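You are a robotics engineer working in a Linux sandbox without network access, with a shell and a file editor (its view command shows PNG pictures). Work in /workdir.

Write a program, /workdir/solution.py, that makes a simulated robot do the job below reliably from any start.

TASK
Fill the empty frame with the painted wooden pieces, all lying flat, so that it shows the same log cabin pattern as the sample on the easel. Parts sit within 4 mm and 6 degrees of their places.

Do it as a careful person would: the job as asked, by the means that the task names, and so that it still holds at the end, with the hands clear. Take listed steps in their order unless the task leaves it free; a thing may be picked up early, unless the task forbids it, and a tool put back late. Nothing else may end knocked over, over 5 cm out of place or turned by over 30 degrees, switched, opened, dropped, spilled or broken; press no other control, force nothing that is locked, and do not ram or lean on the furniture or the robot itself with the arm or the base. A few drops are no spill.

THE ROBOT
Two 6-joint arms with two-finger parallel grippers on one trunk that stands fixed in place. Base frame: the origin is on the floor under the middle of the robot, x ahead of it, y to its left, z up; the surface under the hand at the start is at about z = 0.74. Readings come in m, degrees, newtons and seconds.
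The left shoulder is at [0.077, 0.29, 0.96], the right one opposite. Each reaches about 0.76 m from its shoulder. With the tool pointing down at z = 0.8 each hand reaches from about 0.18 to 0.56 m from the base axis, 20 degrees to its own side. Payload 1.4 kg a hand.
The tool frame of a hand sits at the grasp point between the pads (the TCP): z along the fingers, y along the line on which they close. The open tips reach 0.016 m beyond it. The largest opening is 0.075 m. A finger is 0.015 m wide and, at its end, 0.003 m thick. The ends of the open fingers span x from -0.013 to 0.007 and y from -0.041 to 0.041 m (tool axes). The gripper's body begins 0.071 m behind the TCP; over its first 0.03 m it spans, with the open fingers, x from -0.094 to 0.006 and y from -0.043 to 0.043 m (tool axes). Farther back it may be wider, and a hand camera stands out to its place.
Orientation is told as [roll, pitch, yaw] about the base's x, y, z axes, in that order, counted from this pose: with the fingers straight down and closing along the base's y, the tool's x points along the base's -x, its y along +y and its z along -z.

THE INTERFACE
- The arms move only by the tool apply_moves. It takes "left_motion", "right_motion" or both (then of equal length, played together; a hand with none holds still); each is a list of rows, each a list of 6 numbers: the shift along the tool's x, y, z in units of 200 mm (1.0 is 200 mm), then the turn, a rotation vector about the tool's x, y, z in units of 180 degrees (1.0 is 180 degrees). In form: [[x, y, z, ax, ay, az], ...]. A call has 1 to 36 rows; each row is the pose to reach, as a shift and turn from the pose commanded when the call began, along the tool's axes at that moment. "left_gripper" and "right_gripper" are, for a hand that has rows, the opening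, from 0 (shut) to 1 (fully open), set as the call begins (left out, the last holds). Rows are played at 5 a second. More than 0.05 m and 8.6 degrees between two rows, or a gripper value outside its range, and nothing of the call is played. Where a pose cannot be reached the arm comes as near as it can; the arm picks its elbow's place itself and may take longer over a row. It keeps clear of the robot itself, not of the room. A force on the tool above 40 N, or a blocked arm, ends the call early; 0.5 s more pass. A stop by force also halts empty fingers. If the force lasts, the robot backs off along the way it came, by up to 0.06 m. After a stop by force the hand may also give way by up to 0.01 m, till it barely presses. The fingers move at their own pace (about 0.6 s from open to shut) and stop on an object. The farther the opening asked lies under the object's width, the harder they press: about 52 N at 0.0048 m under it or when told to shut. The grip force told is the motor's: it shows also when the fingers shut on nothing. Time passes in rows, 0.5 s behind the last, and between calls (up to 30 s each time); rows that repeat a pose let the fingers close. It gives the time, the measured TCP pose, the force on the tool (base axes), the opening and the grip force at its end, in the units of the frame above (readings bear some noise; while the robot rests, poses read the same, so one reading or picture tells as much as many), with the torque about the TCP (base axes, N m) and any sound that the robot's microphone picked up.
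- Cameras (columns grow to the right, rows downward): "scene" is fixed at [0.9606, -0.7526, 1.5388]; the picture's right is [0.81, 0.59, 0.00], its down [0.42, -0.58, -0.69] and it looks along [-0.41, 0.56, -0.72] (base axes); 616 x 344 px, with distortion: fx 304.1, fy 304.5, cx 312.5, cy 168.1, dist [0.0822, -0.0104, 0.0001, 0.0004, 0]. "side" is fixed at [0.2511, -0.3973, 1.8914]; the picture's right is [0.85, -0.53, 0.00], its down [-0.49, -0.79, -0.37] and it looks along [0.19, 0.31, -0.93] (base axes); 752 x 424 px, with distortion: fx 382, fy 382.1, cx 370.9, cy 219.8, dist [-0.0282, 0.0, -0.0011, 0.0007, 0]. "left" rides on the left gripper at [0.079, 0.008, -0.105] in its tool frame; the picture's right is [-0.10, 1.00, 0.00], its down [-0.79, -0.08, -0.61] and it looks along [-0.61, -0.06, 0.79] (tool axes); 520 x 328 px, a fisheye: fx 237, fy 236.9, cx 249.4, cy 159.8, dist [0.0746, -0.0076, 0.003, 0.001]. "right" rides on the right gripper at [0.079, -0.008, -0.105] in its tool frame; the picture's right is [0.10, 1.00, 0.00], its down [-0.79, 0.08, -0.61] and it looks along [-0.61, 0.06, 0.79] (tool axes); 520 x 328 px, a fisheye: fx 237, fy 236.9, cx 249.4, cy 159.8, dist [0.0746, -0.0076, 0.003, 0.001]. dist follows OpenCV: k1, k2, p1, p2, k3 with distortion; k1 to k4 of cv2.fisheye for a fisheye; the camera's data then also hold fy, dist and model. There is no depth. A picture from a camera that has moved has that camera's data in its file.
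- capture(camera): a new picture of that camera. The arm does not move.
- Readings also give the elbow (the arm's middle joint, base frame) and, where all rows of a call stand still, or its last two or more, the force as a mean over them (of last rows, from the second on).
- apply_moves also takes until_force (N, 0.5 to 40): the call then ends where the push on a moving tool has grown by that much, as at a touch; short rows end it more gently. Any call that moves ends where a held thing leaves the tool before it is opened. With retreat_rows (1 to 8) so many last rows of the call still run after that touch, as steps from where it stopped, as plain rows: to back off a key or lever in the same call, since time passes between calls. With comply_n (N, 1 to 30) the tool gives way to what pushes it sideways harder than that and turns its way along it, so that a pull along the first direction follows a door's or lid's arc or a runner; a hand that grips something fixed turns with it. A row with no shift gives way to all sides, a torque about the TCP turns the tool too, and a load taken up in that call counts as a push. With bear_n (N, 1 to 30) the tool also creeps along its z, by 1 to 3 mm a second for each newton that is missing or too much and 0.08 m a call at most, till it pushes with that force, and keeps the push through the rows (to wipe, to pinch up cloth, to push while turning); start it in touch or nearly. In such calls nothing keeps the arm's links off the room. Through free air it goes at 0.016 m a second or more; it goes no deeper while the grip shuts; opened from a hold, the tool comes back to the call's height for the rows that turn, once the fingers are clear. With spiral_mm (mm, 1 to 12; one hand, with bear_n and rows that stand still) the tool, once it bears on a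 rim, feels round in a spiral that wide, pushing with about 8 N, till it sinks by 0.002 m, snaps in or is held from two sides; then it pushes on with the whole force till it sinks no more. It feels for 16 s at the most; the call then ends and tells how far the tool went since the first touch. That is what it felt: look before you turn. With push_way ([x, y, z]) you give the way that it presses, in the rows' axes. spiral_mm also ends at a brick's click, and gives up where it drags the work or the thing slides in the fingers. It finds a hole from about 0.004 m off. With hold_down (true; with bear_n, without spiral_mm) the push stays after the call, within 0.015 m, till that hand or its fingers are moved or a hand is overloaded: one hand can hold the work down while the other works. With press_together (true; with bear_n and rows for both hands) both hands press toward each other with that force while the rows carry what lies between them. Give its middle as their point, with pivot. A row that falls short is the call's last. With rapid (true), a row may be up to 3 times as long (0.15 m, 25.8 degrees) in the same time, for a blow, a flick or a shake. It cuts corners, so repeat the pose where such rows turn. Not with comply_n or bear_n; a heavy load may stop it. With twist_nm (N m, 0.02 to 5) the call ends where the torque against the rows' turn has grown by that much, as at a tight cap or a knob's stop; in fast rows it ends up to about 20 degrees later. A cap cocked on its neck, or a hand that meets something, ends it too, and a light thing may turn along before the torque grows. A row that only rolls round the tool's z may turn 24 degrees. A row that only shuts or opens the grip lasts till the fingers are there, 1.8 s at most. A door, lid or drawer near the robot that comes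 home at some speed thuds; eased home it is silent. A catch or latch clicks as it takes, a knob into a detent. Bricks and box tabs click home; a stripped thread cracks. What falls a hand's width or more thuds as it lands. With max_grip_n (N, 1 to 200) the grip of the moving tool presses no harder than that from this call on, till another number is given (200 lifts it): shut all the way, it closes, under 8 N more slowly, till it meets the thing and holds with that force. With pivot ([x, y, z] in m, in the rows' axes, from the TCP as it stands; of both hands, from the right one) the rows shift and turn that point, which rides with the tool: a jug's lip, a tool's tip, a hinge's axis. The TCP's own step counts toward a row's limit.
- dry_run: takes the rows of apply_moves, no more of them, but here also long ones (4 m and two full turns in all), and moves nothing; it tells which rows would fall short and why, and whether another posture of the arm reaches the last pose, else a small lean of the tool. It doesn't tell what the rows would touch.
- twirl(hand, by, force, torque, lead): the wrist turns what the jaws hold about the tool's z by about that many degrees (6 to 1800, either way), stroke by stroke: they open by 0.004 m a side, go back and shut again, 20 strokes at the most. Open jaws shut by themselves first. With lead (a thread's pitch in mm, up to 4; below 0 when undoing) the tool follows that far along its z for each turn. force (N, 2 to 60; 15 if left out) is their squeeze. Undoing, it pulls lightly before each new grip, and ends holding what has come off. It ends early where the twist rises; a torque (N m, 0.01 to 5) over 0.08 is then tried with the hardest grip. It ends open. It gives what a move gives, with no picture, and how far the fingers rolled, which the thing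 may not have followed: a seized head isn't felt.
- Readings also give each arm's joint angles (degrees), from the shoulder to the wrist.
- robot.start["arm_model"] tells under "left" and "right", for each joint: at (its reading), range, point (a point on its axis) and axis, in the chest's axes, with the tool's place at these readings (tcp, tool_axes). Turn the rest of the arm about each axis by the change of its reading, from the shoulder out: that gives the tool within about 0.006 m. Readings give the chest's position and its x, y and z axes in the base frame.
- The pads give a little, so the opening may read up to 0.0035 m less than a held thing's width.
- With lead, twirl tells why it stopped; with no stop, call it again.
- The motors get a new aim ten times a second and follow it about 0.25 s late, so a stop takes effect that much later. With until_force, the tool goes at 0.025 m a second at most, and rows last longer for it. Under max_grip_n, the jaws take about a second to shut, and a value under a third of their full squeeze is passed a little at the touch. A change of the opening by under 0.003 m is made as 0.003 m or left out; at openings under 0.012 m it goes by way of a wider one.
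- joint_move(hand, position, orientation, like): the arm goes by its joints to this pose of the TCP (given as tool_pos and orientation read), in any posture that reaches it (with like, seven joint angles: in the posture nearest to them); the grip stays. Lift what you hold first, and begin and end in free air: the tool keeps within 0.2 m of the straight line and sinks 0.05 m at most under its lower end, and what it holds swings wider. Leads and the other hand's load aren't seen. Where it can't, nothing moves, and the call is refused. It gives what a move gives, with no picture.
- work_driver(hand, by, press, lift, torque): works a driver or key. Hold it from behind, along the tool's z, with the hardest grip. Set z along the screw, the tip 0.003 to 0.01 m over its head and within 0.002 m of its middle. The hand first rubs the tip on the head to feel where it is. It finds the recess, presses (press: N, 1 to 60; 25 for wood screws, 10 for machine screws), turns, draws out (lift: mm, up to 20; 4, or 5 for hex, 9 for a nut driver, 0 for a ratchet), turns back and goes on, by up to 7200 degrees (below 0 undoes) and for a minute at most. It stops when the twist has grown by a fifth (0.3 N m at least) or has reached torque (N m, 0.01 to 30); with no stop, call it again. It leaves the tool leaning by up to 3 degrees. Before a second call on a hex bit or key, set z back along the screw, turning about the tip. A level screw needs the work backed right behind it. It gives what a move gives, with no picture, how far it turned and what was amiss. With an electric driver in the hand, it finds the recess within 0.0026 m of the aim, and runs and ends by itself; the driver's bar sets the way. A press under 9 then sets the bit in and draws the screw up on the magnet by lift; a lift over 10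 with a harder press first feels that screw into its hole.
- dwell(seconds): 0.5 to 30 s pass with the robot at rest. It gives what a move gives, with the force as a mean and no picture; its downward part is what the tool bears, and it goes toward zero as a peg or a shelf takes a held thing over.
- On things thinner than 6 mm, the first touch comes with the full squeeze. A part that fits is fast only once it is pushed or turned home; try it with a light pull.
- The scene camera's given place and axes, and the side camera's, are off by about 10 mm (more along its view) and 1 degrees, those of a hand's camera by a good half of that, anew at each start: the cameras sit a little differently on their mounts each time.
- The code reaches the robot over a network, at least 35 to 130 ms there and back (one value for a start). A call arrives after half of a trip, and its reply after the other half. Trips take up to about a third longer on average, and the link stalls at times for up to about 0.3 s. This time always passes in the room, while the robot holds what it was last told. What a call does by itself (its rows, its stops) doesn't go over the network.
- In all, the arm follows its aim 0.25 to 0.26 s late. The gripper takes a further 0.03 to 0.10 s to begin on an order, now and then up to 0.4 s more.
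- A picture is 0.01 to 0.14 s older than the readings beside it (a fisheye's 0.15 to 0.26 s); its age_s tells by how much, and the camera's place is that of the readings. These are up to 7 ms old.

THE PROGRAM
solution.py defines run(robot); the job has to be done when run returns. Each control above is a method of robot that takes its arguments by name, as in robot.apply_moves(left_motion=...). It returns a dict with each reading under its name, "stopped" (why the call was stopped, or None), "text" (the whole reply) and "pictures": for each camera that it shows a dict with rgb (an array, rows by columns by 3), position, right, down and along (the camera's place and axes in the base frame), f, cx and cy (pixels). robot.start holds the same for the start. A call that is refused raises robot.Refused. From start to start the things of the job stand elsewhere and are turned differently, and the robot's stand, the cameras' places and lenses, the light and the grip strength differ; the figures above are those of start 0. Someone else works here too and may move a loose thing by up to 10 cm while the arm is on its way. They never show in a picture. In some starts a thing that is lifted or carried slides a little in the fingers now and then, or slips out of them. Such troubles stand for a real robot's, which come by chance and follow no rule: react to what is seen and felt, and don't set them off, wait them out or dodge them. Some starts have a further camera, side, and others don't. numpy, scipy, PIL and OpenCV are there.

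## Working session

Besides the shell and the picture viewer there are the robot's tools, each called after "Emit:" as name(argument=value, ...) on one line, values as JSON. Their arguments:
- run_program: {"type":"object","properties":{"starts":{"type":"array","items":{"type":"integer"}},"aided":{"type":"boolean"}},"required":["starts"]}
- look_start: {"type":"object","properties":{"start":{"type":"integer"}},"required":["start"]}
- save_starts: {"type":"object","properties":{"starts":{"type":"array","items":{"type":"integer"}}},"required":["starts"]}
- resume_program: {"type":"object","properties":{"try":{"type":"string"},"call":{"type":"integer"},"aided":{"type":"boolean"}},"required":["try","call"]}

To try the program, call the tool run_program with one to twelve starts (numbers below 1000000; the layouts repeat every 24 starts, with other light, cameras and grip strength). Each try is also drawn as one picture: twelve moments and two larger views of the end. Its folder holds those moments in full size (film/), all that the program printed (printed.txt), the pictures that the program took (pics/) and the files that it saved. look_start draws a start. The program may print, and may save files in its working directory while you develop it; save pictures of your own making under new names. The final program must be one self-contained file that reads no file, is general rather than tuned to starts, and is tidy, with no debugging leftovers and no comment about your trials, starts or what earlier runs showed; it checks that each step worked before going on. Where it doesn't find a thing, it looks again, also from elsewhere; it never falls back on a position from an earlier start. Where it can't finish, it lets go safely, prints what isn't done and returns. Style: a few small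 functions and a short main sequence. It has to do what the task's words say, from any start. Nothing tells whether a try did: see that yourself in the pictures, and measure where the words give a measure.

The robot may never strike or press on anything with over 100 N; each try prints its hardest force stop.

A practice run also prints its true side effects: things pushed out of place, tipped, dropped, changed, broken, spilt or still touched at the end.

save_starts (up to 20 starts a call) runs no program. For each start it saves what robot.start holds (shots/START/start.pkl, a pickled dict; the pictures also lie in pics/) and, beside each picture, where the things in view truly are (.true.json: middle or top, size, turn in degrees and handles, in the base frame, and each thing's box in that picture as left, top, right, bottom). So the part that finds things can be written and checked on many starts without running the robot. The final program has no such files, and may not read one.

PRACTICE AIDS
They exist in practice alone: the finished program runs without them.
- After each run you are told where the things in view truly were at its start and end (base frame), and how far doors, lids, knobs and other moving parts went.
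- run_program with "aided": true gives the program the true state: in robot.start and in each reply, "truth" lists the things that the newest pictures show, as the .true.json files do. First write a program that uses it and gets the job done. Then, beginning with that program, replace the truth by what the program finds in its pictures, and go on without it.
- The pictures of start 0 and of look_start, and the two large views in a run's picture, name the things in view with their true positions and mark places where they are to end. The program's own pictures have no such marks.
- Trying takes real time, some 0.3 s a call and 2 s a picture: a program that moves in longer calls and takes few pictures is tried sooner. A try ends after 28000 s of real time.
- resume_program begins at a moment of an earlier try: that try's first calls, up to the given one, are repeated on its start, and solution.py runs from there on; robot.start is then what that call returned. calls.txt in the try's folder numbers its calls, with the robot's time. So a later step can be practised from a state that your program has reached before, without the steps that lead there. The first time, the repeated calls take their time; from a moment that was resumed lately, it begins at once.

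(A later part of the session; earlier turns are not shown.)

```bash
cd /workdir && cat src/a_base.py src/b_things.py src/c_view.py src/d_arm.py
```

```text
"""Lay the painted pieces into the frame as a log cabin pattern.

The hand cameras calibrate the arms and keep track of the frame and the pieces.
The frame is filled from its far left corner: each piece is held by its upper
half, slid against its neighbours, let go, checked and corrected if need be.
"""
import time

import cv2
import numpy as np
from scipy.optimize import linear_sum_assignment
from scipy.spatial.transform import Rotation

MM, DEG = 0.001, np.pi / 180
X, Y, Z = np.eye(3)

# ---------------------------------------------------------------- geometry

DOWN = np.diag([-1.0, 1.0, -1.0])
UPPER_ARM, FOREARM, ELBOW_BEND, WRIST, SHOULDER = 0.264, 0.2522, 0.24016, 0.0744, 0.02
WRIST_TO_TCP = np.array([0.044, 0.0, 0.1659])
JOINT_LOW = np.array([-100, -80, 32, -84, -84, -114]) * DEG
JOINT_HIGH = np.array([100, 114, 150, 84, 84, 114]) * DEG


def rot(axis, angle):
    """Rotation matrices about one coordinate axis."""
    angle = np.asarray(angle, float)
    i, j = (axis + 1) % 3, (axis + 2) % 3
    R = np.zeros(angle.shape + (3, 3))
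    R[..., axis, axis] = 1
    R[..., i, i] = R[..., j, j] = np.cos(angle)
    R[..., j, i] = np.sin(angle)
    R[..., i, j] = -R[..., j, i]
    return R


def euler(angles):
    return rot(2, angles[..., 2]) @ rot(1, angles[..., 1]) @ rot(0, angles[..., 0])


def angles_of(R):
    return Rotation.from_matrix(R).as_euler("xyz")


def apply(R, v):
    return np.einsum("...ij,...j->...i", R, v)


def unapply(R, v):
    return np.einsum("...ji,...j->...i", R, v)


def chain(*poses):
    """Compose poses, each a pair of axes and position told in the axes of the one before."""
    R, p = poses[0]
    for turn, shift in poses[1:]:
        R, p = R @ turn, p + apply(R, shift)
    return R, p


def invert(pose):
    return np.swapaxes(pose[0], -1, -2), -unapply(*pose)


def shifted(pose, shift):
    return pose[0], pose[1] + shift


def norm(v):
    return np.sqrt((v * v).sum(-1))


def box_distance(points, half):
    """Distance of points from a box about the origin; negative inside it."""
    gaps = abs(points) - half
    return norm(np.maximum(gaps, 0)) + np.minimum(gaps.max(-1), 0)


def carried(poses, points):
    """Points given in the axes of a pose, for each of the poses."""
    return poses[1][..., None, :] + points @ np.swapaxes(poses[0], -1, -2)


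def pick_of(poses, index):
    return poses[0][index], poses[1][index]


def wrap(angle, period=2 * np.pi):
    return (angle + period / 2) % period - period / 2


def grid(*axes):
    """All combinations of the given values, one to a row."""
    return np.stack(np.meshgrid(*axes, indexing="ij"), -1).reshape(-1, len(axes)).astype(float)


def forward(q):
    """Tool pose of an ideal arm, seen from its base."""
    upper = q[..., 1]
    fore = upper + q[..., 2] - ELBOW_BEND
    pitch = upper + q[..., 2] + q[..., 3]
    out = SHOULDER + UPPER_ARM * np.sin(upper) + FOREARM * np.sin(fore) + WRIST * np.sin(pitch)
    up = UPPER_ARM * np.cos(upper) + FOREARM * np.cos(fore) + WRIST * np.cos(pitch)
    R = rot(2, q[..., 0]) @ rot(1, pitch) @ rot(0, q[..., 4]) @ rot(2, q[..., 5])
    wrist = np.stack([out * np.cos(q[..., 0]), out * np.sin(q[..., 0]), up], -1)
    return R, wrist + R @ WRIST_TO_TCP


def inverse(R, p, straightest=1.0):
    """Joint angles of an ideal arm; out of reach, its elbow is as straight as allowed."""
    wrist = p - R @ WRIST_TO_TCP
    swing = np.arctan2(wrist[..., 1], wrist[..., 0])
    M = rot(2, -swing) @ R
    pitch = np.arctan2(M[..., 0, 2], M[..., 2, 2]) % (2 * np.pi)
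    out = norm(wrist[..., :2]) - SHOULDER - WRIST * np.sin(pitch)
    up = wrist[..., 2] - WRIST * np.cos(pitch)
    cosine = (out**2 + up**2 - UPPER_ARM**2 - FOREARM**2) / (2 * UPPER_ARM * FOREARM)
    bend = np.arccos(np.clip(cosine, -1, straightest))
    upper = np.arctan2(out, up) - np.arctan2(FOREARM * np.sin(bend), UPPER_ARM + FOREARM * np.cos(bend))
    elbow = bend + ELBOW_BEND
    lean = -np.arcsin(np.clip(M[..., 1, 2], -1, 1))
    roll = np.arctan2(M[..., 1, 0], M[..., 1, 1])
    return np.stack([swing, upper, elbow, pitch - upper - elbow, lean, roll], -1)


# ---------------------------------------------------------------- the things

TABLE = 0.74
STRIP = 18 * MM
FRAME_OUT, FRAME_IN, FRAME_HEIGHT, FRAME_FLOOR = 103 * MM, 91 * MM, 14 * MM, 6 * MM
FLOOR = FRAME_FLOOR - FRAME_HEIGHT / 2
COLOURS = ["red", "white", "green", "yellow", "blue", "pink", "purple", "cream", "teal"]
RED, WHITE, CREAM, DARK, OTHER, HIDDEN = 0, 1, 7, 9, 10, 11
ORDER = [16, 13, 12, 9, 8, 5, 4, 1, 0, 2, 3, 6, 7, 10, 11, 14, 15]
SIGNS = grid(*[[-1, 1]] * 3)


def face_edges(half, offset=0.0):
    """Samples along the edges of a box: point, along, outward, face normal, (share, room, depth)."""
    rows = []
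    for face, side, along in [(0, 1, 2), (0, 2, 1), (1, 0, 2), (1, 2, 0), (2, 0, 1), (2, 1, 0)]:
        count = max(3, round(half[along] / (4.5 * MM)))
        for up, out in grid([-1, 1], [-1, 1]):
            normal, outward, tangent = up * np.eye(3)[face], out * np.eye(3)[side], np.eye(3)[along]
            for step in (2 * np.arange(count) + 1) / count - 1:
                point = offset + (normal + outward + step * tangent) * half
                rows.append([point, tangent, outward, normal, [count**-0.5, min(half[side], 6 * MM), 2 * half[face]]])
    return np.array(rows)


class Body:
    """A rigid thing whose pose is tracked in the room, in the frame or in a hand."""

    def __init__(self, colour, size, slot=None):
        self.colour, self.half, self.slot = colour, np.array(size) / 2, slot
        self.paint = WHITE if colour == CREAM else colour
        self.parent, self.witness, self.known, self.seen, self.play = None, None, False, False, None
        self.fit, self.shown, self.proof, self.nudges = 0.0, 0.0, 0.0, 0
        self.flips = rot(2, np.arange(0, 360, 90 if size[0] == size[1] else 180) * DEG)
        self.boxes = [(np.zeros(3), self.half)]
        self.edges = face_edges(self.half)

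    def __str__(self):
        return f"{COLOURS[self.colour]} piece of {2 * self.half[0] / MM:.0f} mm"


def make_frame():
    frame = Body(DARK, [2 * FRAME_OUT, 2 * FRAME_OUT, FRAME_HEIGHT])
    middle, thick = (FRAME_OUT + FRAME_IN) / 2, (FRAME_OUT - FRAME_IN) / 2
    frame.boxes = [(side * middle * axis, frame.half - (FRAME_OUT - thick) * axis)
                   for axis in (X, Y) for side in (-1, 1)]
    inner = face_edges(np.array([FRAME_IN, FRAME_IN, FRAME_HEIGHT / 2]))
    inner = inner[inner[:, 3, 2] > 0]
    inner[:, 2] *= -1
    inner[:, 4, 2] -= FRAME_FLOOR
    frame.edges = np.concatenate([frame.edges, inner])
    return frame


def make_pieces():
    """The log cabin: strips wind clockwise round the square; x is the sample's top, y its left."""
    pieces = [Body(RED, [2 * STRIP, 2 * STRIP, STRIP], (np.zeros(2), 0))]
    low, high = np.full(2, -STRIP), np.full(2, STRIP)
    for n in range(16):
        across, side = [(0, 1), (1, -1), (0, -1), (1, 1)][n % 4]
        centre, rim = (low + high) / 2, high if side > 0 else low
        centre[across] = rim[across] + side * STRIP / 2
        pieces.append(Body(1 + n // 2, [(high - low)[1 - across], STRIP, STRIP], (centre, 1 - across)))
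        rim[across] += side * STRIP
    return pieces


def slot_half(piece):
    return piece.half[[piece.slot[1], 1 - piece.slot[1]]]


def outline(piece):
    """Points along the piece's two lower edges."""
    return grid(np.linspace(-1, 1, 13), [-1, 1], [-1]) * piece.half


# Sections of a finger from its tip up: z, x of its back and front, y of its inner and outer face.
FINGER = np.array([[16, -5, 4, 0, 3], [8, -13, 7, 0, 4], [-11, -31, 7, 0, 7], [-52, -68, 7, 2, 22], [-66, -75, 7, 3, 24]]) * MM
PALM = np.array([-43, 0, -103]) * MM, np.array([52, 45, 33]) * MM
CAMERA_BOX = np.array([88, 0, -122]) * MM, np.array([12, 22, 13]) * MM
STAND = np.array([0.03, 0, 0.82]), np.array([0.14, 0.43, 0.04])


def finger_sections(opening):
    """Corners of both fingers in tool axes, by finger, section and corner."""
    return np.array([[[[x, side * (opening / 2 + y), z] for x in (back, front) for y in (inner, outer)]
                      for z, back, front, inner, outer in FINGER] for side in (-1, 1)])


def wireframe(corners, steps):
    """Points on all lines between the given corners."""
    share = np.linspace(0, 1, steps)[:, None, None]
    first, second = np.triu_indices(len(corners), 1)
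    return (corners[first] * share + corners[second] * (1 - share)).reshape(-1, 3)


def finger_points(opening):
    return np.concatenate([np.linspace(finger[n], finger[n + 1], steps, endpoint=False).reshape(-1, 3)
                           for finger in finger_sections(opening) for n, steps in enumerate((3, 6, 5))])


def body_points():
    lattice = grid(*[np.linspace(-1, 1, 4)] * 3)
    return np.concatenate([centre + lattice[abs(lattice).max(1) == 1] * half for centre, half in (PALM, CAMERA_BOX)])


# ---------------------------------------------------------------- pictures

HUES = {"red": (-12, 10), "green": (84, 156), "teal": (164, 204), "blue": (208, 242),
        "purple": (248, 290), "pink": (292, 346), "yellow": (40, 72)}


class View:
    """One fisheye picture from a hand, with the arm's readings at that moment."""

    def __init__(self, picture, arm):
        self.arm, self.q, self.opening = arm, arm.joints_in(picture), arm.opening
        self.rgb = np.ascontiguousarray(picture["rgb"], np.uint8)
        self.size = np.array(self.rgb.shape[1::-1])
        self.focal = np.array([picture["f"], picture["fy"]])
        self.centre = np.array([picture["cx"], picture["cy"]])
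        self.lens = np.r_[picture["dist"][::-1], 1]
        self.labels = None

    def pixels(self, points):
        """Where points given in camera axes appear."""
        off_axis = norm(points[..., :2]) + 1e-12
        angle = np.minimum(np.arctan2(off_axis, points[..., 2]), 1.5)
        scale = angle * np.polyval(self.lens, angle**2) / off_axis
        return points[..., :2] * scale[..., None] * self.focal + self.centre

    def project(self, points):
        R, p = self.arm.camera(self.q)
        return self.pixels((points - p) @ R)

    def on_plane(self, pixels, height, error=None):
        """Where the rays through these pixels meet a level plane."""
        flat = (pixels - self.centre) / self.focal
        angle = radius = norm(flat) + 1e-12
        for _ in range(5):
            angle = radius / np.polyval(self.lens, angle**2)
        R, p = self.arm.camera(self.q, error)
        rays = np.c_[flat * (np.sin(angle) / radius)[:, None], np.cos(angle)] @ np.swapaxes(R, -1, -2)
        return p[..., None, :] + rays * (height - p[..., None, 2:]) / np.minimum(rays[..., 2:], -1e-3)

    def hide(self, labels, corners, rim=1):
        """Mark as hidden what the convex body with these corners covers."""
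        pixels = self.project(wireframe(corners, 7))
        pixels = pixels[norm(pixels - self.centre) < 1.55 * self.focal[0]]
        if len(pixels):
            hull = cv2.convexHull(pixels.round().astype(np.int32))
            cv2.fillConvexPoly(labels, hull, HIDDEN)
            cv2.polylines(labels, [hull], True, HIDDEN, rim)

    def label(self):
        """Sort the pixels by paint; those covered by the hand count as hidden."""
        smooth = cv2.GaussianBlur(self.rgb.astype(np.float32), (0, 0), 0.7)
        hue, saturation, value = cv2.split(cv2.cvtColor(smooth * self.arm.balance, cv2.COLOR_RGB2HSV))
        tone = {name: (hue - low) % 360 < high - low for name, (low, high) in HUES.items()}
        pale = saturation < np.interp(hue, [10, 20, 30, 45, 72, 85], [0.1, 0.18, 0.24, 0.3, 0.3, 0.1])
        tone["white"] = tone["cream"] = pale & (value > 0.8)
        tone["pink"] &= (saturation > 0.12) & (saturation < 0.62) & (value > 0.6)
        for name, least in (("red", 0.65), ("yellow", 0.4), ("green", 0.3), ("teal", 0.38), ("blue", 0.45), ("purple", 0.35)):
            tone[name] &= (saturation > least) & (value > 0.12)
        dark = (value < 0.7) & ((hue < 22) | (hue > 180) | (saturation < 0.3))
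        self.labels = np.select([tone[name] for name in COLOURS] + [dark], list(range(10)), OTHER).astype(np.uint8)
        R, p = self.arm.tool(self.q)
        parts = [finger[i:i + 2].reshape(-1, 3) for finger in finger_sections(self.opening) for i in range(4)]
        for corners in parts + [PALM[0] + SIGNS * (PALM[1] + 4 * MM)]:
            self.hide(self.labels, p + corners @ R.T, 6)
        rows, columns = np.indices(self.labels.shape)
        self.labels[np.hypot(columns - self.centre[0], rows - self.centre[1]) > 1.16 * self.focal[0]] = HIDDEN
        self.labels[:2] = self.labels[-2:] = self.labels[:, :2] = self.labels[:, -2:] = HIDDEN

    def at(self, pixels, image=None):
        index = np.clip(pixels + 0.5, 0, self.size - 1).astype(int)
        return (self.labels if image is None else image)[index[..., 1], index[..., 0]]

    def patches(self, paint, labels=None):
        """The pixels of every patch of this paint that is wholly in sight."""
        near_hidden = cv2.dilate(np.uint8(self.labels == HIDDEN), np.ones((3, 3))) > 0
        count, patches, stats, _ = cv2.connectedComponentsWithStats(np.uint8((self.labels if labels is None else labels) == paint))
        return [np.argwhere(patches == n)[:, ::-1] for n in range(1, count)
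                if stats[n, 4] > 80 and not near_hidden[patches == n].any()]

    def find_edges(self, pixels, inner, normal, reach):
        """Search across each expected edge for the step that leaves the face's colour."""
        image, taps = self.rgb.astype(np.float32), np.array([[-1], [0], [1]])
        tangent = (normal[:, ::-1] * [1, -1])[:, None, None]

        def sample(centres):
            spots = (centres[:, :, None] + taps * tangent).reshape(len(pixels), -1, 2).astype(np.float32)
            return cv2.remap(image, spots, None, cv2.INTER_LINEAR).reshape(len(pixels), -1, 3, 3).mean(2)

        steps = np.arange(-reach - 2, reach + 2.1, 0.5)
        profile = sample(pixels[:, None] + steps[:, None] * normal[:, None])
        slope = norm(profile[:, 5:-3] - profile[:, 3:-5])
        jump = norm(profile[:, 7:-1] - profile[:, 1:-7])
        foreign = norm(profile[:, 1:-7] - sample(inner[:, None]))
        score = (slope * np.exp(-(foreign / (0.5 * jump + 5)) ** 2))[:, 1:-1]
        score *= (slope[:, 1:-1] >= slope[:, 2:]) & (slope[:, 1:-1] >= slope[:, :-2])
        best, rows = score.argmax(1), np.arange(len(pixels))
        before, peak, after = (slope[rows, best + k] for k in range(3))
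        shift = steps[best + 5] + 0.25 * np.clip((before - after) / (before - 2 * peak + after - 1e-6), -1, 1)
        return pixels + shift[:, None] * normal, score[rows, best]


def fingertip_pixels(views):
    """The open fingers are the large parts of the picture that never show the table's colour."""
    warmth = [cv2.GaussianBlur(view.rgb[..., 0].astype(np.float32) - view.rgb[..., 2], (0, 0), 0.7) for view in views]
    warmth = np.percentile(warmth, 80, axis=0)
    patches = cv2.connectedComponents(np.uint8(warmth < 0.4 * np.percentile(warmth[:100], 80)))[1]
    R, p = views[0].arm.mount()
    tips = []
    for expected in views[0].pixels((fingertips(views[0].opening) - p) @ R):
        near = patches * (abs(np.arange(patches.shape[1]) - expected[0]) < 55)
        rows, columns = np.nonzero(near == 1 + np.bincount(near.ravel())[1:].argmax())
        tips.append([columns[rows <= rows.min() + 2].mean(), rows.min()])
    return np.array(tips)


def fingertips(opening):
    return np.array([[FINGER[0, 2], side * (opening / 2 + 1.2 * MM), FINGER[0, 0]] for side in (-1, 1)])


# ---------------------------------------------------------------- the arms

# What may be wrong with an arm's readings: lasting and passing joint offsets,
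# shift and turn of its base, shift and turn of its camera.
ARM_DOUBT = np.r_[[3 * DEG] * 6, [0.1 * DEG] * 6, [8 * MM] * 3, [1 * DEG] * 3, [5 * MM] * 3, [0.7 * DEG] * 3]
WIDEST = 75 * MM


def camera_of(picture):
    axes = np.array([picture[key] for key in ("right", "down", "along")]).T
    return Rotation.from_matrix(axes).as_matrix(), np.array(picture["position"])


class Arm:
    """Moves one arm to true poses, allowing for its reading errors and joint friction."""

    def __init__(self, robot, side, error):
        self.robot, self.side, self.error = robot, side, error
        self.mirror = 1 if side == "right" else -1
        self.base = np.array([0.06, -0.3 * self.mirror, 0.96])
        self.friction = np.array([0.3, 0.9, 0.52, 0.26, 0.46, 0.48]) * DEG
        self.sag = np.array([0.0, 0.1, 0.05, 0.0, 0.0, 0.0]) * DEG
        self.balance = np.ones(3, np.float32)
        self.read(robot.start)
        self.aim, self.q_seen, self.parked, self.failures = self.q, self.q, True, []
        (R, p), (axes, place) = forward(self.q), camera_of(robot.start["pictures"][side])
        self.given_mount = R.T @ axes, R.T @ (place - self.base - p)

    def joints_in(self, picture):
        """The joint readings at the moment of a picture."""
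        axes, place = camera_of(picture)
        R = axes @ self.given_mount[0].T
        return inverse(R, place - R @ self.given_mount[1] - self.base)

    def read(self, reply):
        R = euler(np.array(reply[self.side + "_orientation"]) * DEG) @ DOWN
        self.q = inverse(R, reply[self.side + "_tool_pos"] - self.base)
        self.opening = reply[self.side + "_gripper_width"]

    def tool(self, q=None, error=None):
        """True pose of the tool at these joint readings."""
        q, error = self.q if q is None else q, self.error if error is None else error
        R, p = forward(q + error[..., :6] + error[..., 6:12])
        base_turn = euler(error[..., 15:18])
        return base_turn @ R, self.base + error[..., 12:15] + apply(base_turn, p)

    def mount(self, error=None):
        error = self.error if error is None else error
        return euler(error[..., 21:24]) @ self.given_mount[0], self.given_mount[1] + error[..., 18:21]

    def camera(self, q, error=None):
        (R, p), (turn, shift) = self.tool(q, error), self.mount(error)
        return R @ turn, p + apply(R, shift)

    def joints(self, R, p):
        """Joint readings at which the tool truly has this pose."""
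        base_turn = euler(self.error[15:18])
        q = inverse(base_turn.T @ R, (p - self.base - self.error[12:15]) @ base_turn, np.cos(17 * DEG))
        return q - self.error[:6] - self.error[6:12]

    def leeway(self, q):
        """How far these joint angles are from their limits, and from bringing the hand too near the stand."""
        palm = carried(shifted(forward(q), self.base - STAND[0]), PALM[0] + SIGNS * PALM[1])
        q = q + min(self.error[2] + self.error[8], 0) * np.eye(6)[2]
        return np.minimum(np.minimum(q - JOINT_LOW, JOINT_HIGH - q).min(-1), (box_distance(palm, STAND[1]).min(-1) - 0.02) / 0.1)

    def stretch(self, q):
        """From 0 for a bent arm to 1 for one so straight that it sways."""
        return np.clip((52 * DEG - q[..., 2]) / (20 * DEG), 0, 1)

    def fail(self, pose):
        """Note a pose at which something went wrong, so that the next try is a different one."""
        self.failures.append(self.joints(*pose))

    def station(self, bearing, radius, height, tilt, lean, turn):
        """Joint angles for a pose given from the arm's base, mirrored for the left arm."""
        bearing, lean, turn = np.array([bearing, lean, turn]) * self.mirror * DEG
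        R = rot(2, bearing) @ rot(1, -tilt * DEG) @ rot(0, lean) @ rot(2, turn) @ DOWN
        return inverse(R, rot(2, bearing) @ [radius, 0, height - self.base[2]])

    def order(self, control, **arguments):
        """Give the robot an order and take its readings; tells whether it was carried out to the end."""
        try:
            reply = control(**arguments)
        except self.robot.Refused as refusal:
            print("The", self.side, "arm refused a move:", refusal)
            return False
        self.read(reply)
        return not reply["stopped"]

    def jump(self, q):
        """Go by the joints through free air; this also fixes the commanded pose."""
        R, p = forward(q)
        done = self.order(self.robot.joint_move, hand=self.side, position=(p + self.base).tolist(),
                          orientation=(angles_of(R @ DOWN) / DEG).tolist())
        self.aim = q if done else self.q

    def play(self, aims, opening=None):
        """Command these joint angles in turn; tells whether the arm got through."""
        path = [self.aim]
        for aim in aims:
            R, p = forward(np.linspace(path[-1], aim, 11))
            turns = Rotation.from_matrix(R[:-1].transpose(0, 2, 1) @ R[1:]).magnitude()
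            steps = 10 * max(norm(np.diff(p, axis=0)).max() / 0.046, turns.max() / (7.8 * DEG))
            path.extend(np.linspace(path[-1], aim, int(steps) + 2)[1:])
        grip = {} if opening is None else {self.side + "_gripper": float(np.clip(opening / WIDEST, 0, 1))}
        for first in range(1, len(path), 36):
            part = np.array(path[first:first + 36])
            turn, shift = chain(invert(forward(self.aim)), forward(part))
            rows = np.c_[shift / 0.2, Rotation.from_matrix(turn).as_rotvec() / np.pi]
            done = self.order(self.robot.apply_moves, **{self.side + "_motion": rows.tolist()}, **grip)
            self.aim = part[-1]
            if not done or abs(self.q - self.aim).max() > (6 + 5 * self.stretch(self.aim)) * DEG:
                self.jump(np.clip(self.joints(*shifted(self.tool(), 0.015 * Z)), JOINT_LOW, JOINT_HIGH))
                return False
        return True

    def glide(self, pose, opening=None, speed=0.08, free=False):
        """Move straight to a true pose, leading each joint by its friction, which is learnt from moves in free air."""
        R, p = self.tool()
        turn = Rotation.from_matrix(R.T @ pose[0]).as_rotvec()
        stretch = self.stretch(self.joints(*pose))
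        count = 3 + int(5 * max(norm(pose[1] - p) / speed, norm(turn) / (20 * DEG)) + 8 * stretch)
        share = np.sin(np.linspace(0, np.pi / 2, count + 1))[:, None]
        q = self.joints(R @ Rotation.from_rotvec(share * turn).as_matrix(), p + share * (pose[1] - p))
        way = np.tanh(np.diff(q, axis=0) / np.diff(share, axis=0) / (0.1 * DEG))
        aims = q[1:] + self.friction * way - self.sag
        done = self.play([*aims] + [aims[-1]] * int(1 + 5 * stretch), opening)
        if done and free:
            miss = np.clip(self.q - q[-1], -0.4 * DEG, 0.4 * DEG) * (abs(q[-1] - q[0]) > 0.5 * DEG)
            self.friction -= 0.08 * miss * way[-1]
            self.sag += 0.08 * miss
        return done

    def reach(self, pose, opening=None):
        """Glide to a pose, again if it is missed by much; tells whether the tool got there."""
        for attempt, within in enumerate(np.array([2.8, 3.3, 5]) * MM):
            if not self.glide(pose, opening, free=attempt == 0):
                break
            if norm(pose[1] - self.tool()[1]) < within:
                return True
        return False

    def rise(self, height, opening=None):
        return self.glide(shifted(self.tool(), height * Z), opening)

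    def grip(self, opening):
        self.play([self.q - self.sag] * 3, opening)
```

```bash
cd /workdir && cat src/e_world.py
```

```text
# ---------------------------------------------------------------- tracking

# How far a body may be from its estimate: x, y, z, roll, pitch and yaw.
LYING = np.array([4 * MM, 4 * MM, 0.1 * MM, 0.1 * DEG, 0.1 * DEG, 4 * DEG])
LOOSE = np.array([3 * MM, 3 * MM, 4 * MM, 8 * DEG, 4 * DEG, 3 * DEG])
HELD = np.array([3 * MM, 0.3 * MM, 1.5 * MM, 0.5 * DEG, 2 * DEG, 0.3 * DEG])
SWELL = 0.1
SLIDES = np.array([-4, 4, -8, 8, -12, 12]) * MM


def best_of(score, mean, spread, rng, count=120, rounds=4):
    """Maximise a score by drawing ever closer round the best guesses."""
    for _ in range(rounds):
        guesses = mean + spread * rng.normal(size=(count, len(mean)))
        guesses[0] = mean
        scores = score(guesses)
        best = guesses[np.argsort(-scores, kind="stable")[:8]]
        mean, spread = best[0], 0.3 * spread + 0.7 * best.std(0)
    return mean, scores.max()


class World:
    """Kalman filter over the arms' errors and the poses of the frame and the pieces."""

    def __init__(self, robot):
        self.robot, self.rng = robot, np.random.default_rng(0)
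        self.frame, self.pieces = make_frame(), make_pieces()
        self.bodies, self.in_order = [self.frame] + self.pieces, [self.pieces[number] for number in ORDER]
        self.state = np.zeros(48 + 6 * len(self.bodies))
        self.cov = np.diag(np.r_[ARM_DOUBT, ARM_DOUBT, np.tile(LYING, len(self.bodies))] ** 2)
        self.arms = [Arm(robot, side, self.state[n:n + 24]) for side, n in (("right", 0), ("left", 24))]
        for n, arm in enumerate(self.arms):
            arm.index = 24 * n + np.arange(24)
        for n, body in enumerate(self.bodies):
            body.number, body.index = n, 48 + 6 * n + np.arange(6)
        self.edges = np.concatenate([body.edges for body in self.bodies])
        self.owner = np.concatenate([[body.number] * len(body.edges) for body in self.bodies])
        self.easel, self.sample, self.table, self.eye, self.focus = [], None, None, Z, None

    def origin(self, parent, state=None):
        """The axes that a body's pose is told in."""
        state = self.state if state is None else state
        if parent is None:
            return np.eye(3), np.zeros(3)
        if parent is self.frame:
            return self.pose(parent, state)
        R, p = parent.tool(error=state[..., parent.index])
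        return R @ DOWN, p

    def local(self, body, state=None):
        state = self.state if state is None else state
        return euler(state[..., body.index[3:]]), state[..., body.index[:3]]

    def pose(self, body, state=None):
        return chain(self.origin(body.parent, state), self.local(body, state))

    def put(self, body, pose, doubt, parent=None):
        """Start tracking a body afresh from this pose."""
        R, p = chain(invert(self.origin(parent)), pose)
        body.parent, body.known, body.play = parent, True, doubt
        self.state[body.index] = np.r_[p, angles_of(R)]
        self.cov[body.index] = self.cov[:, body.index] = 0
        self.stir(body, doubt)

    def stir(self, body, doubt):
        self.cov[body.index, body.index] += doubt**2

    def allow_jump(self, arm, body, jump):
        """A body shows away from its estimate: it has moved, or this arm is off against the other, with all that it saw last."""
        self.stir(body, abs(jump))
        if body.parent is None and body.witness not in (None, arm):
            drift = np.zeros(len(self.state))
            for index in [arm.index[12:]] + [other.index for other in self.bodies if other.parent is None and other.witness is arm]:
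                drift[index[:2]] = jump[:2]
            self.cov += np.outer(drift, drift)

    def lose(self, piece):
        """Forget where a piece is, but for a hint where to look."""
        self.put(piece, self.pose(piece), LOOSE)
        piece.known = False

    def flatten(self, piece):
        """Take a piece that is nearly flat on the table, or on the frame's floor, to be quite flat."""
        off = self.state[piece.index[2:5]] - [(FLOOR if piece.parent else TABLE) + STRIP / 2, 0, 0]
        if 0.6 * off[0] + abs(off[1:]) @ piece.half[1::-1] < 3.5 * MM:
            jacobian = np.eye(len(self.state))[piece.index[2:5]]
            self.cov = self.correct(self.state.copy(), self.cov, jacobian, -off, LYING[2:5] ** -2)
            piece.play = LYING
        return piece.play is LYING

    def seated(self):
        return [piece for piece in self.pieces if piece.parent is self.frame]

    def riders(self, body):
        """The pieces that go wherever this body goes."""
        return [piece for piece in self.pieces if piece.parent is body and piece is not self.focus]

    def boxes(self, without=()):
        """Axes, centre and half size of every box that the known things consist of."""
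        loose = [(R, p + R @ centre, half) for body in self.bodies if body.known and body not in without
                 for R, p in [self.pose(body)] for centre, half in body.boxes]
        return [(np.eye(3), *STAND)] + self.easel + loose

    def clearance(self, points, margins=0.0, boxes=None):
        """For each set of points, its least distance from the boxes."""
        least = np.full(points.shape[:-2], 1.0)
        middle = points.mean(-2)
        span = norm(points - middle[..., None, :]).max(-1)
        for R, centre, half in boxes:
            near = norm(middle - centre) < span + norm(half) + 0.04
            gaps = box_distance((points[near] - centre) @ R, half) - margins
            least[near] = np.minimum(least[near], gaps.min(-1))
        return least

    def covered(self, points, eye):
        """Which points lie behind something, seen from the eye."""
        R, centre, half = map(np.array, zip(*self.boxes()))
        start = unapply(R, eye - centre)
        way = np.einsum("bji,mj->mbi", R, points - eye) + 1e-12
        near, far = (-np.sign(way) * half - start) / way, (np.sign(way) * half - start) / way
        return ((near.max(-1) < np.minimum(far.min(-1), 1 - 1 * MM / norm(way))) & (far.min(-1) > 0)).any(1)

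    def match(self, view, body, poses, labels):
        """How well each pose explains the paint in the picture."""
        eye_R, eye = view.arm.camera(view.q)
        R, p = chain(self.origin(body.parent), (euler(poses[:, 3:]), poses[:, :3]))
        local_eye = unapply(R, eye - p)
        point, _, outward, normal, extra = body.edges[body.edges[:, 3, 2] > 0].transpose(1, 0, 2)
        side_shown = local_eye @ outward.T > (point * outward).sum(1)
        outside = point + 3 * MM * outward - 2 * body.half * normal * side_shown[..., None]
        inside, paint = point - 3 * MM * outward, np.full(len(point), body.paint)
        share = extra[:, 0] / extra[:, 0].sum()
        counts = share * ((point * outward).sum(1) > 0)
        if body is self.frame:
            for piece in self.riders(body):
                marks = chain(self.local(piece), (np.eye(3), (np.linspace(-0.8, 0.8, 6)[:, None] * X + Z) * piece.half))[1]
                inside, paint, share = np.r_[inside, marks], np.r_[paint, [piece.paint] * 6], np.r_[share, [0.02] * 6]
        within, beyond = (view.at(view.pixels((points - local_eye[:, None]) @ (R.transpose(0, 2, 1) @ eye_R)), labels)
                          for points in (inside, outside))
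        shown = (within != HIDDEN) @ share
        return 2 * (within == paint) @ share - shown - (beyond == body.paint) @ counts

    def labels_without(self, view, pieces):
        """The picture's labels with the sample and these pieces painted out."""
        labels = view.labels.copy()
        for R, p, half in self.easel[:1] + [(*self.pose(piece), piece.half) for piece in pieces]:
            view.hide(labels, p + SIGNS * half @ R.T)
        return labels

    def labels_for(self, view, body):
        """The picture's labels without what could be taken for this body, or hides it."""
        return self.labels_without(view, [piece for piece in self.pieces if piece is not body and piece.known
                                          and (piece.paint == body.paint or piece.parent is view.arm)])

    def guess(self, view, body, mean, spread):
        """The pose near this one that best explains the paint."""
        labels = self.labels_for(view, body)
        return best_of(lambda poses: self.match(view, body, poses, labels)
                       - 0.02 * norm((poses - mean) / spread), mean, spread, self.rng)

    def edge_pixels(self, view, states, rows, points):
        eye_R, eye = view.arm.camera(view.q, states[:, view.arm.index])
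        pixels = np.zeros((len(states), len(rows), 2))
        for number in np.unique(self.owner[rows]):
            R, p = self.pose(self.bodies[number], states)
            mine = self.owner[rows] == number
            pixels[:, mine] = view.pixels((points[mine] @ R.transpose(0, 2, 1) + (p - eye)[:, None]) @ eye_R)
        return pixels

    def edges_in_sight(self, view, bodies):
        """Edge samples of these bodies that the camera sees, and whether it sees the face beyond them, too."""
        rows, creased, eye = [np.zeros(0, int)], [np.zeros(0, bool)], view.arm.camera(view.q)[1]
        for body in bodies:
            R, p = self.pose(body)
            point, _, outward, normal, extra = body.edges.transpose(1, 0, 2)
            rim, inner, below = (p + (point - step) @ R.T for step in (0, outward * extra[:, 1:2], 0.6 * normal * extra[:, 2:]))
            good = (((eye - rim) * (normal @ R.T)).sum(1) > 0) & (view.at(view.project(rim)) != HIDDEN)
            good &= view.at(view.project(inner)) != HIDDEN
            good[good] = ~self.covered(inner[good], eye) & ~self.covered(rim[good], eye)
            rows.append(np.flatnonzero(self.owner == body.number)[good])
            creased.append(~self.covered(below[good], eye))
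        return np.concatenate(rows), np.concatenate(creased)

    def correct(self, prior, cov, jacobian, residual, weight):
        """One Gauss-Newton step of the filter; gives the covariance that results."""
        weighted = jacobian.T * weight
        cov = np.linalg.solve(np.eye(len(prior)) + cov @ (weighted @ jacobian), cov)
        self.state[:] = prior + cov @ (weighted @ (residual + jacobian @ (self.state - prior)))
        return (cov + cov.T) / 2

    def align(self, view, bodies, prior, cov, reaches):
        """Fit the state to the edges in the picture; gives its covariance and notes how well each body fits."""
        (rows, creased), result = self.edges_in_sight(view, bodies), cov
        point, tangent, outward, facing, extra = self.edges[rows].transpose(1, 0, 2)
        moves = np.zeros((37, len(prior)))
        moves[1 + np.arange(30), np.r_[view.arm.index, self.frame.index]] = 1e-6
        moves[31:, self.pieces[0].index[0]:] = 1e-6 * np.tile(np.eye(6), len(self.pieces))
        clear = agree = np.zeros(len(rows), bool)
        for reach in reaches if len(rows) else ():
            pixels = self.edge_pixels(view, self.state + moves, rows, point)
            inner, below, ahead = (self.edge_pixels(view, self.state[None], rows, point - step)[0]
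                                   for step in (outward * extra[:, 1:2], facing * extra[:, 2:], -1e-4 * tangent))
            normal = (ahead - pixels[0])[:, ::-1] * [1, -1]
            normal /= norm(normal)[:, None]
            room = ((pixels[0] - inner) * normal).sum(1)
            normal *= np.where(room < 0, -1, 1)[:, None]
            found, strength = view.find_edges(pixels[0], inner, normal, reach)
            slopes = ((pixels[1:] - pixels[0]) * normal).sum(2).T / 1e-6
            jacobian = np.zeros((len(rows), len(prior)))
            jacobian[np.arange(len(rows))[:, None], 48 + 6 * self.owner[rows, None] + np.arange(6)] = slopes[:, 30:]
            jacobian[:, np.r_[view.arm.index, self.frame.index]] = slopes[:, :30]
            offset, start = ((found - pixels[0]) * normal).sum(1) + SWELL, self.state.copy()
            # Where only a sliver of the next face shows, the edge found may be that face's far one.
            sliver = ((below - pixels[0]) * normal).sum(1) * creased
            offset -= sliver * ((0 < sliver) & (sliver < 7) & (offset > sliver / 2))
            clear, residual = abs(room) > 1.8, offset
            for _ in range(2):
                weight = 3 * clear * extra[:, 0] * np.clip(strength / 20 - 0.1, 0, 1) / (1 + (residual / (0.3 * reach)) ** 2)
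                result = self.correct(prior, cov, jacobian, residual, weight)
                residual = offset - jacobian @ (self.state - start)
            agree = np.clip(strength / 8 - 0.3, 0, 1) * (abs(residual) < 1)
        for body in bodies:
            share = extra[:, 0] * clear * np.isin(self.owner[rows], [part.number for part in [body] + self.riders(body)])
            body.shown, body.fit = share.sum(), share @ agree / (share.sum() + 1)
        return result

    def align_alone(self, view, bodies, reaches=(7, 5, 3, 2)):
        """Fit each of these bodies by itself, leaving all else as it is."""
        doubt = np.zeros(len(self.state))
        for body in bodies:
            doubt[body.index] = body.play**2
        self.align(view, bodies + [piece for body in bodies for piece in self.riders(body)], self.state.copy(), np.diag(doubt), reaches)

    def moved_along(self, body, shifts):
        """A body's pose, shifted along its length by each of these."""
        pose = self.state[body.index]
        return [pose + np.r_[euler(pose[3:]) @ X * shift, 0, 0, 0] for shift in shifts]

    def try_poses(self, view, body, trials, margin):
        """Fit a body from each of these poses, and keep the best by edges and paint if it wins by the margin."""
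        fits, poses = [(body.fit, body.shown)], [self.state[body.index]]
        for trial in trials:
            self.state[body.index] = trial
            self.align_alone(view, [body], (4, 3, 2))
            fits.append((body.fit, body.shown))
            poses.append(self.state[body.index])
        merits = np.array(fits)[:, 0] + 0.4 * self.match(view, body, np.array(poses), self.labels_for(view, body))
        merits[0] += margin
        (body.fit, body.shown), self.state[body.index] = fits[merits.argmax()], poses[merits.argmax()]

    def recover(self, view, body, mean):
        """Try a pose found by the paint, and poses that take one edge for its neighbour."""
        pose = self.state[body.index]
        guess, score = self.guess(view, body, mean, 2 * body.play)
        slides = self.moved_along(body, SLIDES) if body is self.focus else []
        self.try_poses(view, body, [guess] * int(score > 0.3) + slides, 0.08)
        if body is self.frame and body.shown > 18 and (len(self.riders(body)) < 2 or body.fit < 0.6):
            steps = euler(pose[3:]) @ body.flips @ X * (FRAME_OUT - FRAME_IN)
            self.try_poses(view, body, pose + np.c_[steps, 0 * steps], max(0.08, 0.78 - body.fit))
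        self.allow_jump(view.arm, body, self.state[body.index] - pose)

    def twin_of(self, piece):
        """The other piece of this one's colour, as long as both lie loose."""
        loose = [other for other in self.pieces if other.colour == piece.colour and other.parent is None]
        return loose[loose[0] is piece] if len(loose) == 2 else None

    def length_merit(self, view, piece):
        """How well a piece's edges fit, less the paint that is missing at its ends or runs on past them."""
        pose, end = self.pose(piece), piece.half[0]
        eye, along = chain(invert(pose), view.arm.camera(view.q))[1], np.arange(-end - STRIP, end + STRIP, MM)
        labels = view.at(view.project(carried(pose, along[:, None] * X + STRIP / 2 * Z)), self.labels_for(view, piece))
        behind = along + (along - eye[0]) * STRIP / (eye[2] - STRIP / 2)
        missing = (abs(end - abs(along) - 10 * MM) < 8 * MM) & (labels != piece.paint) & (labels != HIDDEN)
        surplus = (np.minimum(abs(along), abs(behind)) > end + 2 * MM) & (labels == piece.paint)
        return piece.fit - 0.025 * (missing.sum() + surplus.sum())

    def check_length(self, view, piece):
        """Weigh a loose piece against its twin; they swap places if that one keeps fitting better."""
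        twin = self.twin_of(piece)
        if twin is None:
            return
        own, before = self.length_merit(view, piece), (self.state[twin.index], twin.known, twin.play)
        piece.known, twin.known, twin.play, twin.fit = False, True, piece.play, -1.0
        self.try_poses(view, twin, self.moved_along(piece, [-STRIP / 2, STRIP / 2]), 0)
        rival, instead = self.length_merit(view, twin), (self.pose(twin), twin.play)
        piece.known, self.state[twin.index], twin.known, twin.play = True, *before
        piece.proof = min(piece.proof + own - rival, 1.0)
        if piece.proof < -0.35:
            self.put(piece, self.pose(twin), LYING)
            piece.known, piece.seen, piece.proof, twin.proof = twin.known, False, 0.2, 0.2
            self.put(twin, *instead)

    def in_range(self, view, body):
        way = view.arm.camera(view.q)[1] - self.pose(body)[1]
        return body.known and norm(way) < 0.5 and way[2] > 0.35 * norm(way)

    def absorb(self, view, focus=None):
        """Bring the filter up to date with one picture, taking special care over one piece."""
        arm, self.focus = view.arm, focus
        passing, keep = arm.index[6:12], np.exp(-abs(view.q - arm.q_seen) / (15 * DEG))
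        self.state[passing] *= keep
        self.cov[passing] *= keep[:, None]
        self.cov[:, passing] *= keep
        self.cov[passing, passing] += (1 - keep**2) * ARM_DOUBT[6:12] ** 2
        arm.q_seen, prior, self.eye = view.q, self.state.copy(), arm.camera(view.q)[1]
        view.label()
        for body in self.bodies:
            body.shown = body.fit = 0.0
        for group in ([self.frame], self.pieces):
            group = [body for body in group if self.in_range(view, body)]
            self.align_alone(view, group)
            for body in group:
                if body.shown > 4 and body.fit < (0.85 if body is focus else 0.8 if body is self.frame else 0.65):
                    self.recover(view, body, prior[body.index])
        for body in self.bodies:
            body.seen = body.shown > (2.5 if body.parent is arm else 4) and body.fit > 0.45
            if not body.seen:
                self.state[body.index] = prior[body.index]
        seen = [body for body in self.bodies if body.seen]
        alone, fits = self.state.copy(), [body.fit for body in seen]
        cov = self.align(view, seen, prior, self.cov, (3, 3, 2))
        moved = [body for body, fit in zip(seen, fits) if body.fit < 0.7 * fit and fit > 0.65]
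        if moved:
            for body in moved:
                self.allow_jump(arm, body, (alone - prior)[body.index])
                self.stir(body, 0.3 * body.play)
            self.state[:] = alone
            cov = self.align(view, seen, prior, self.cov, (3, 3, 2))
        self.cov = cov
        for body in seen:
            body.witness = arm
```

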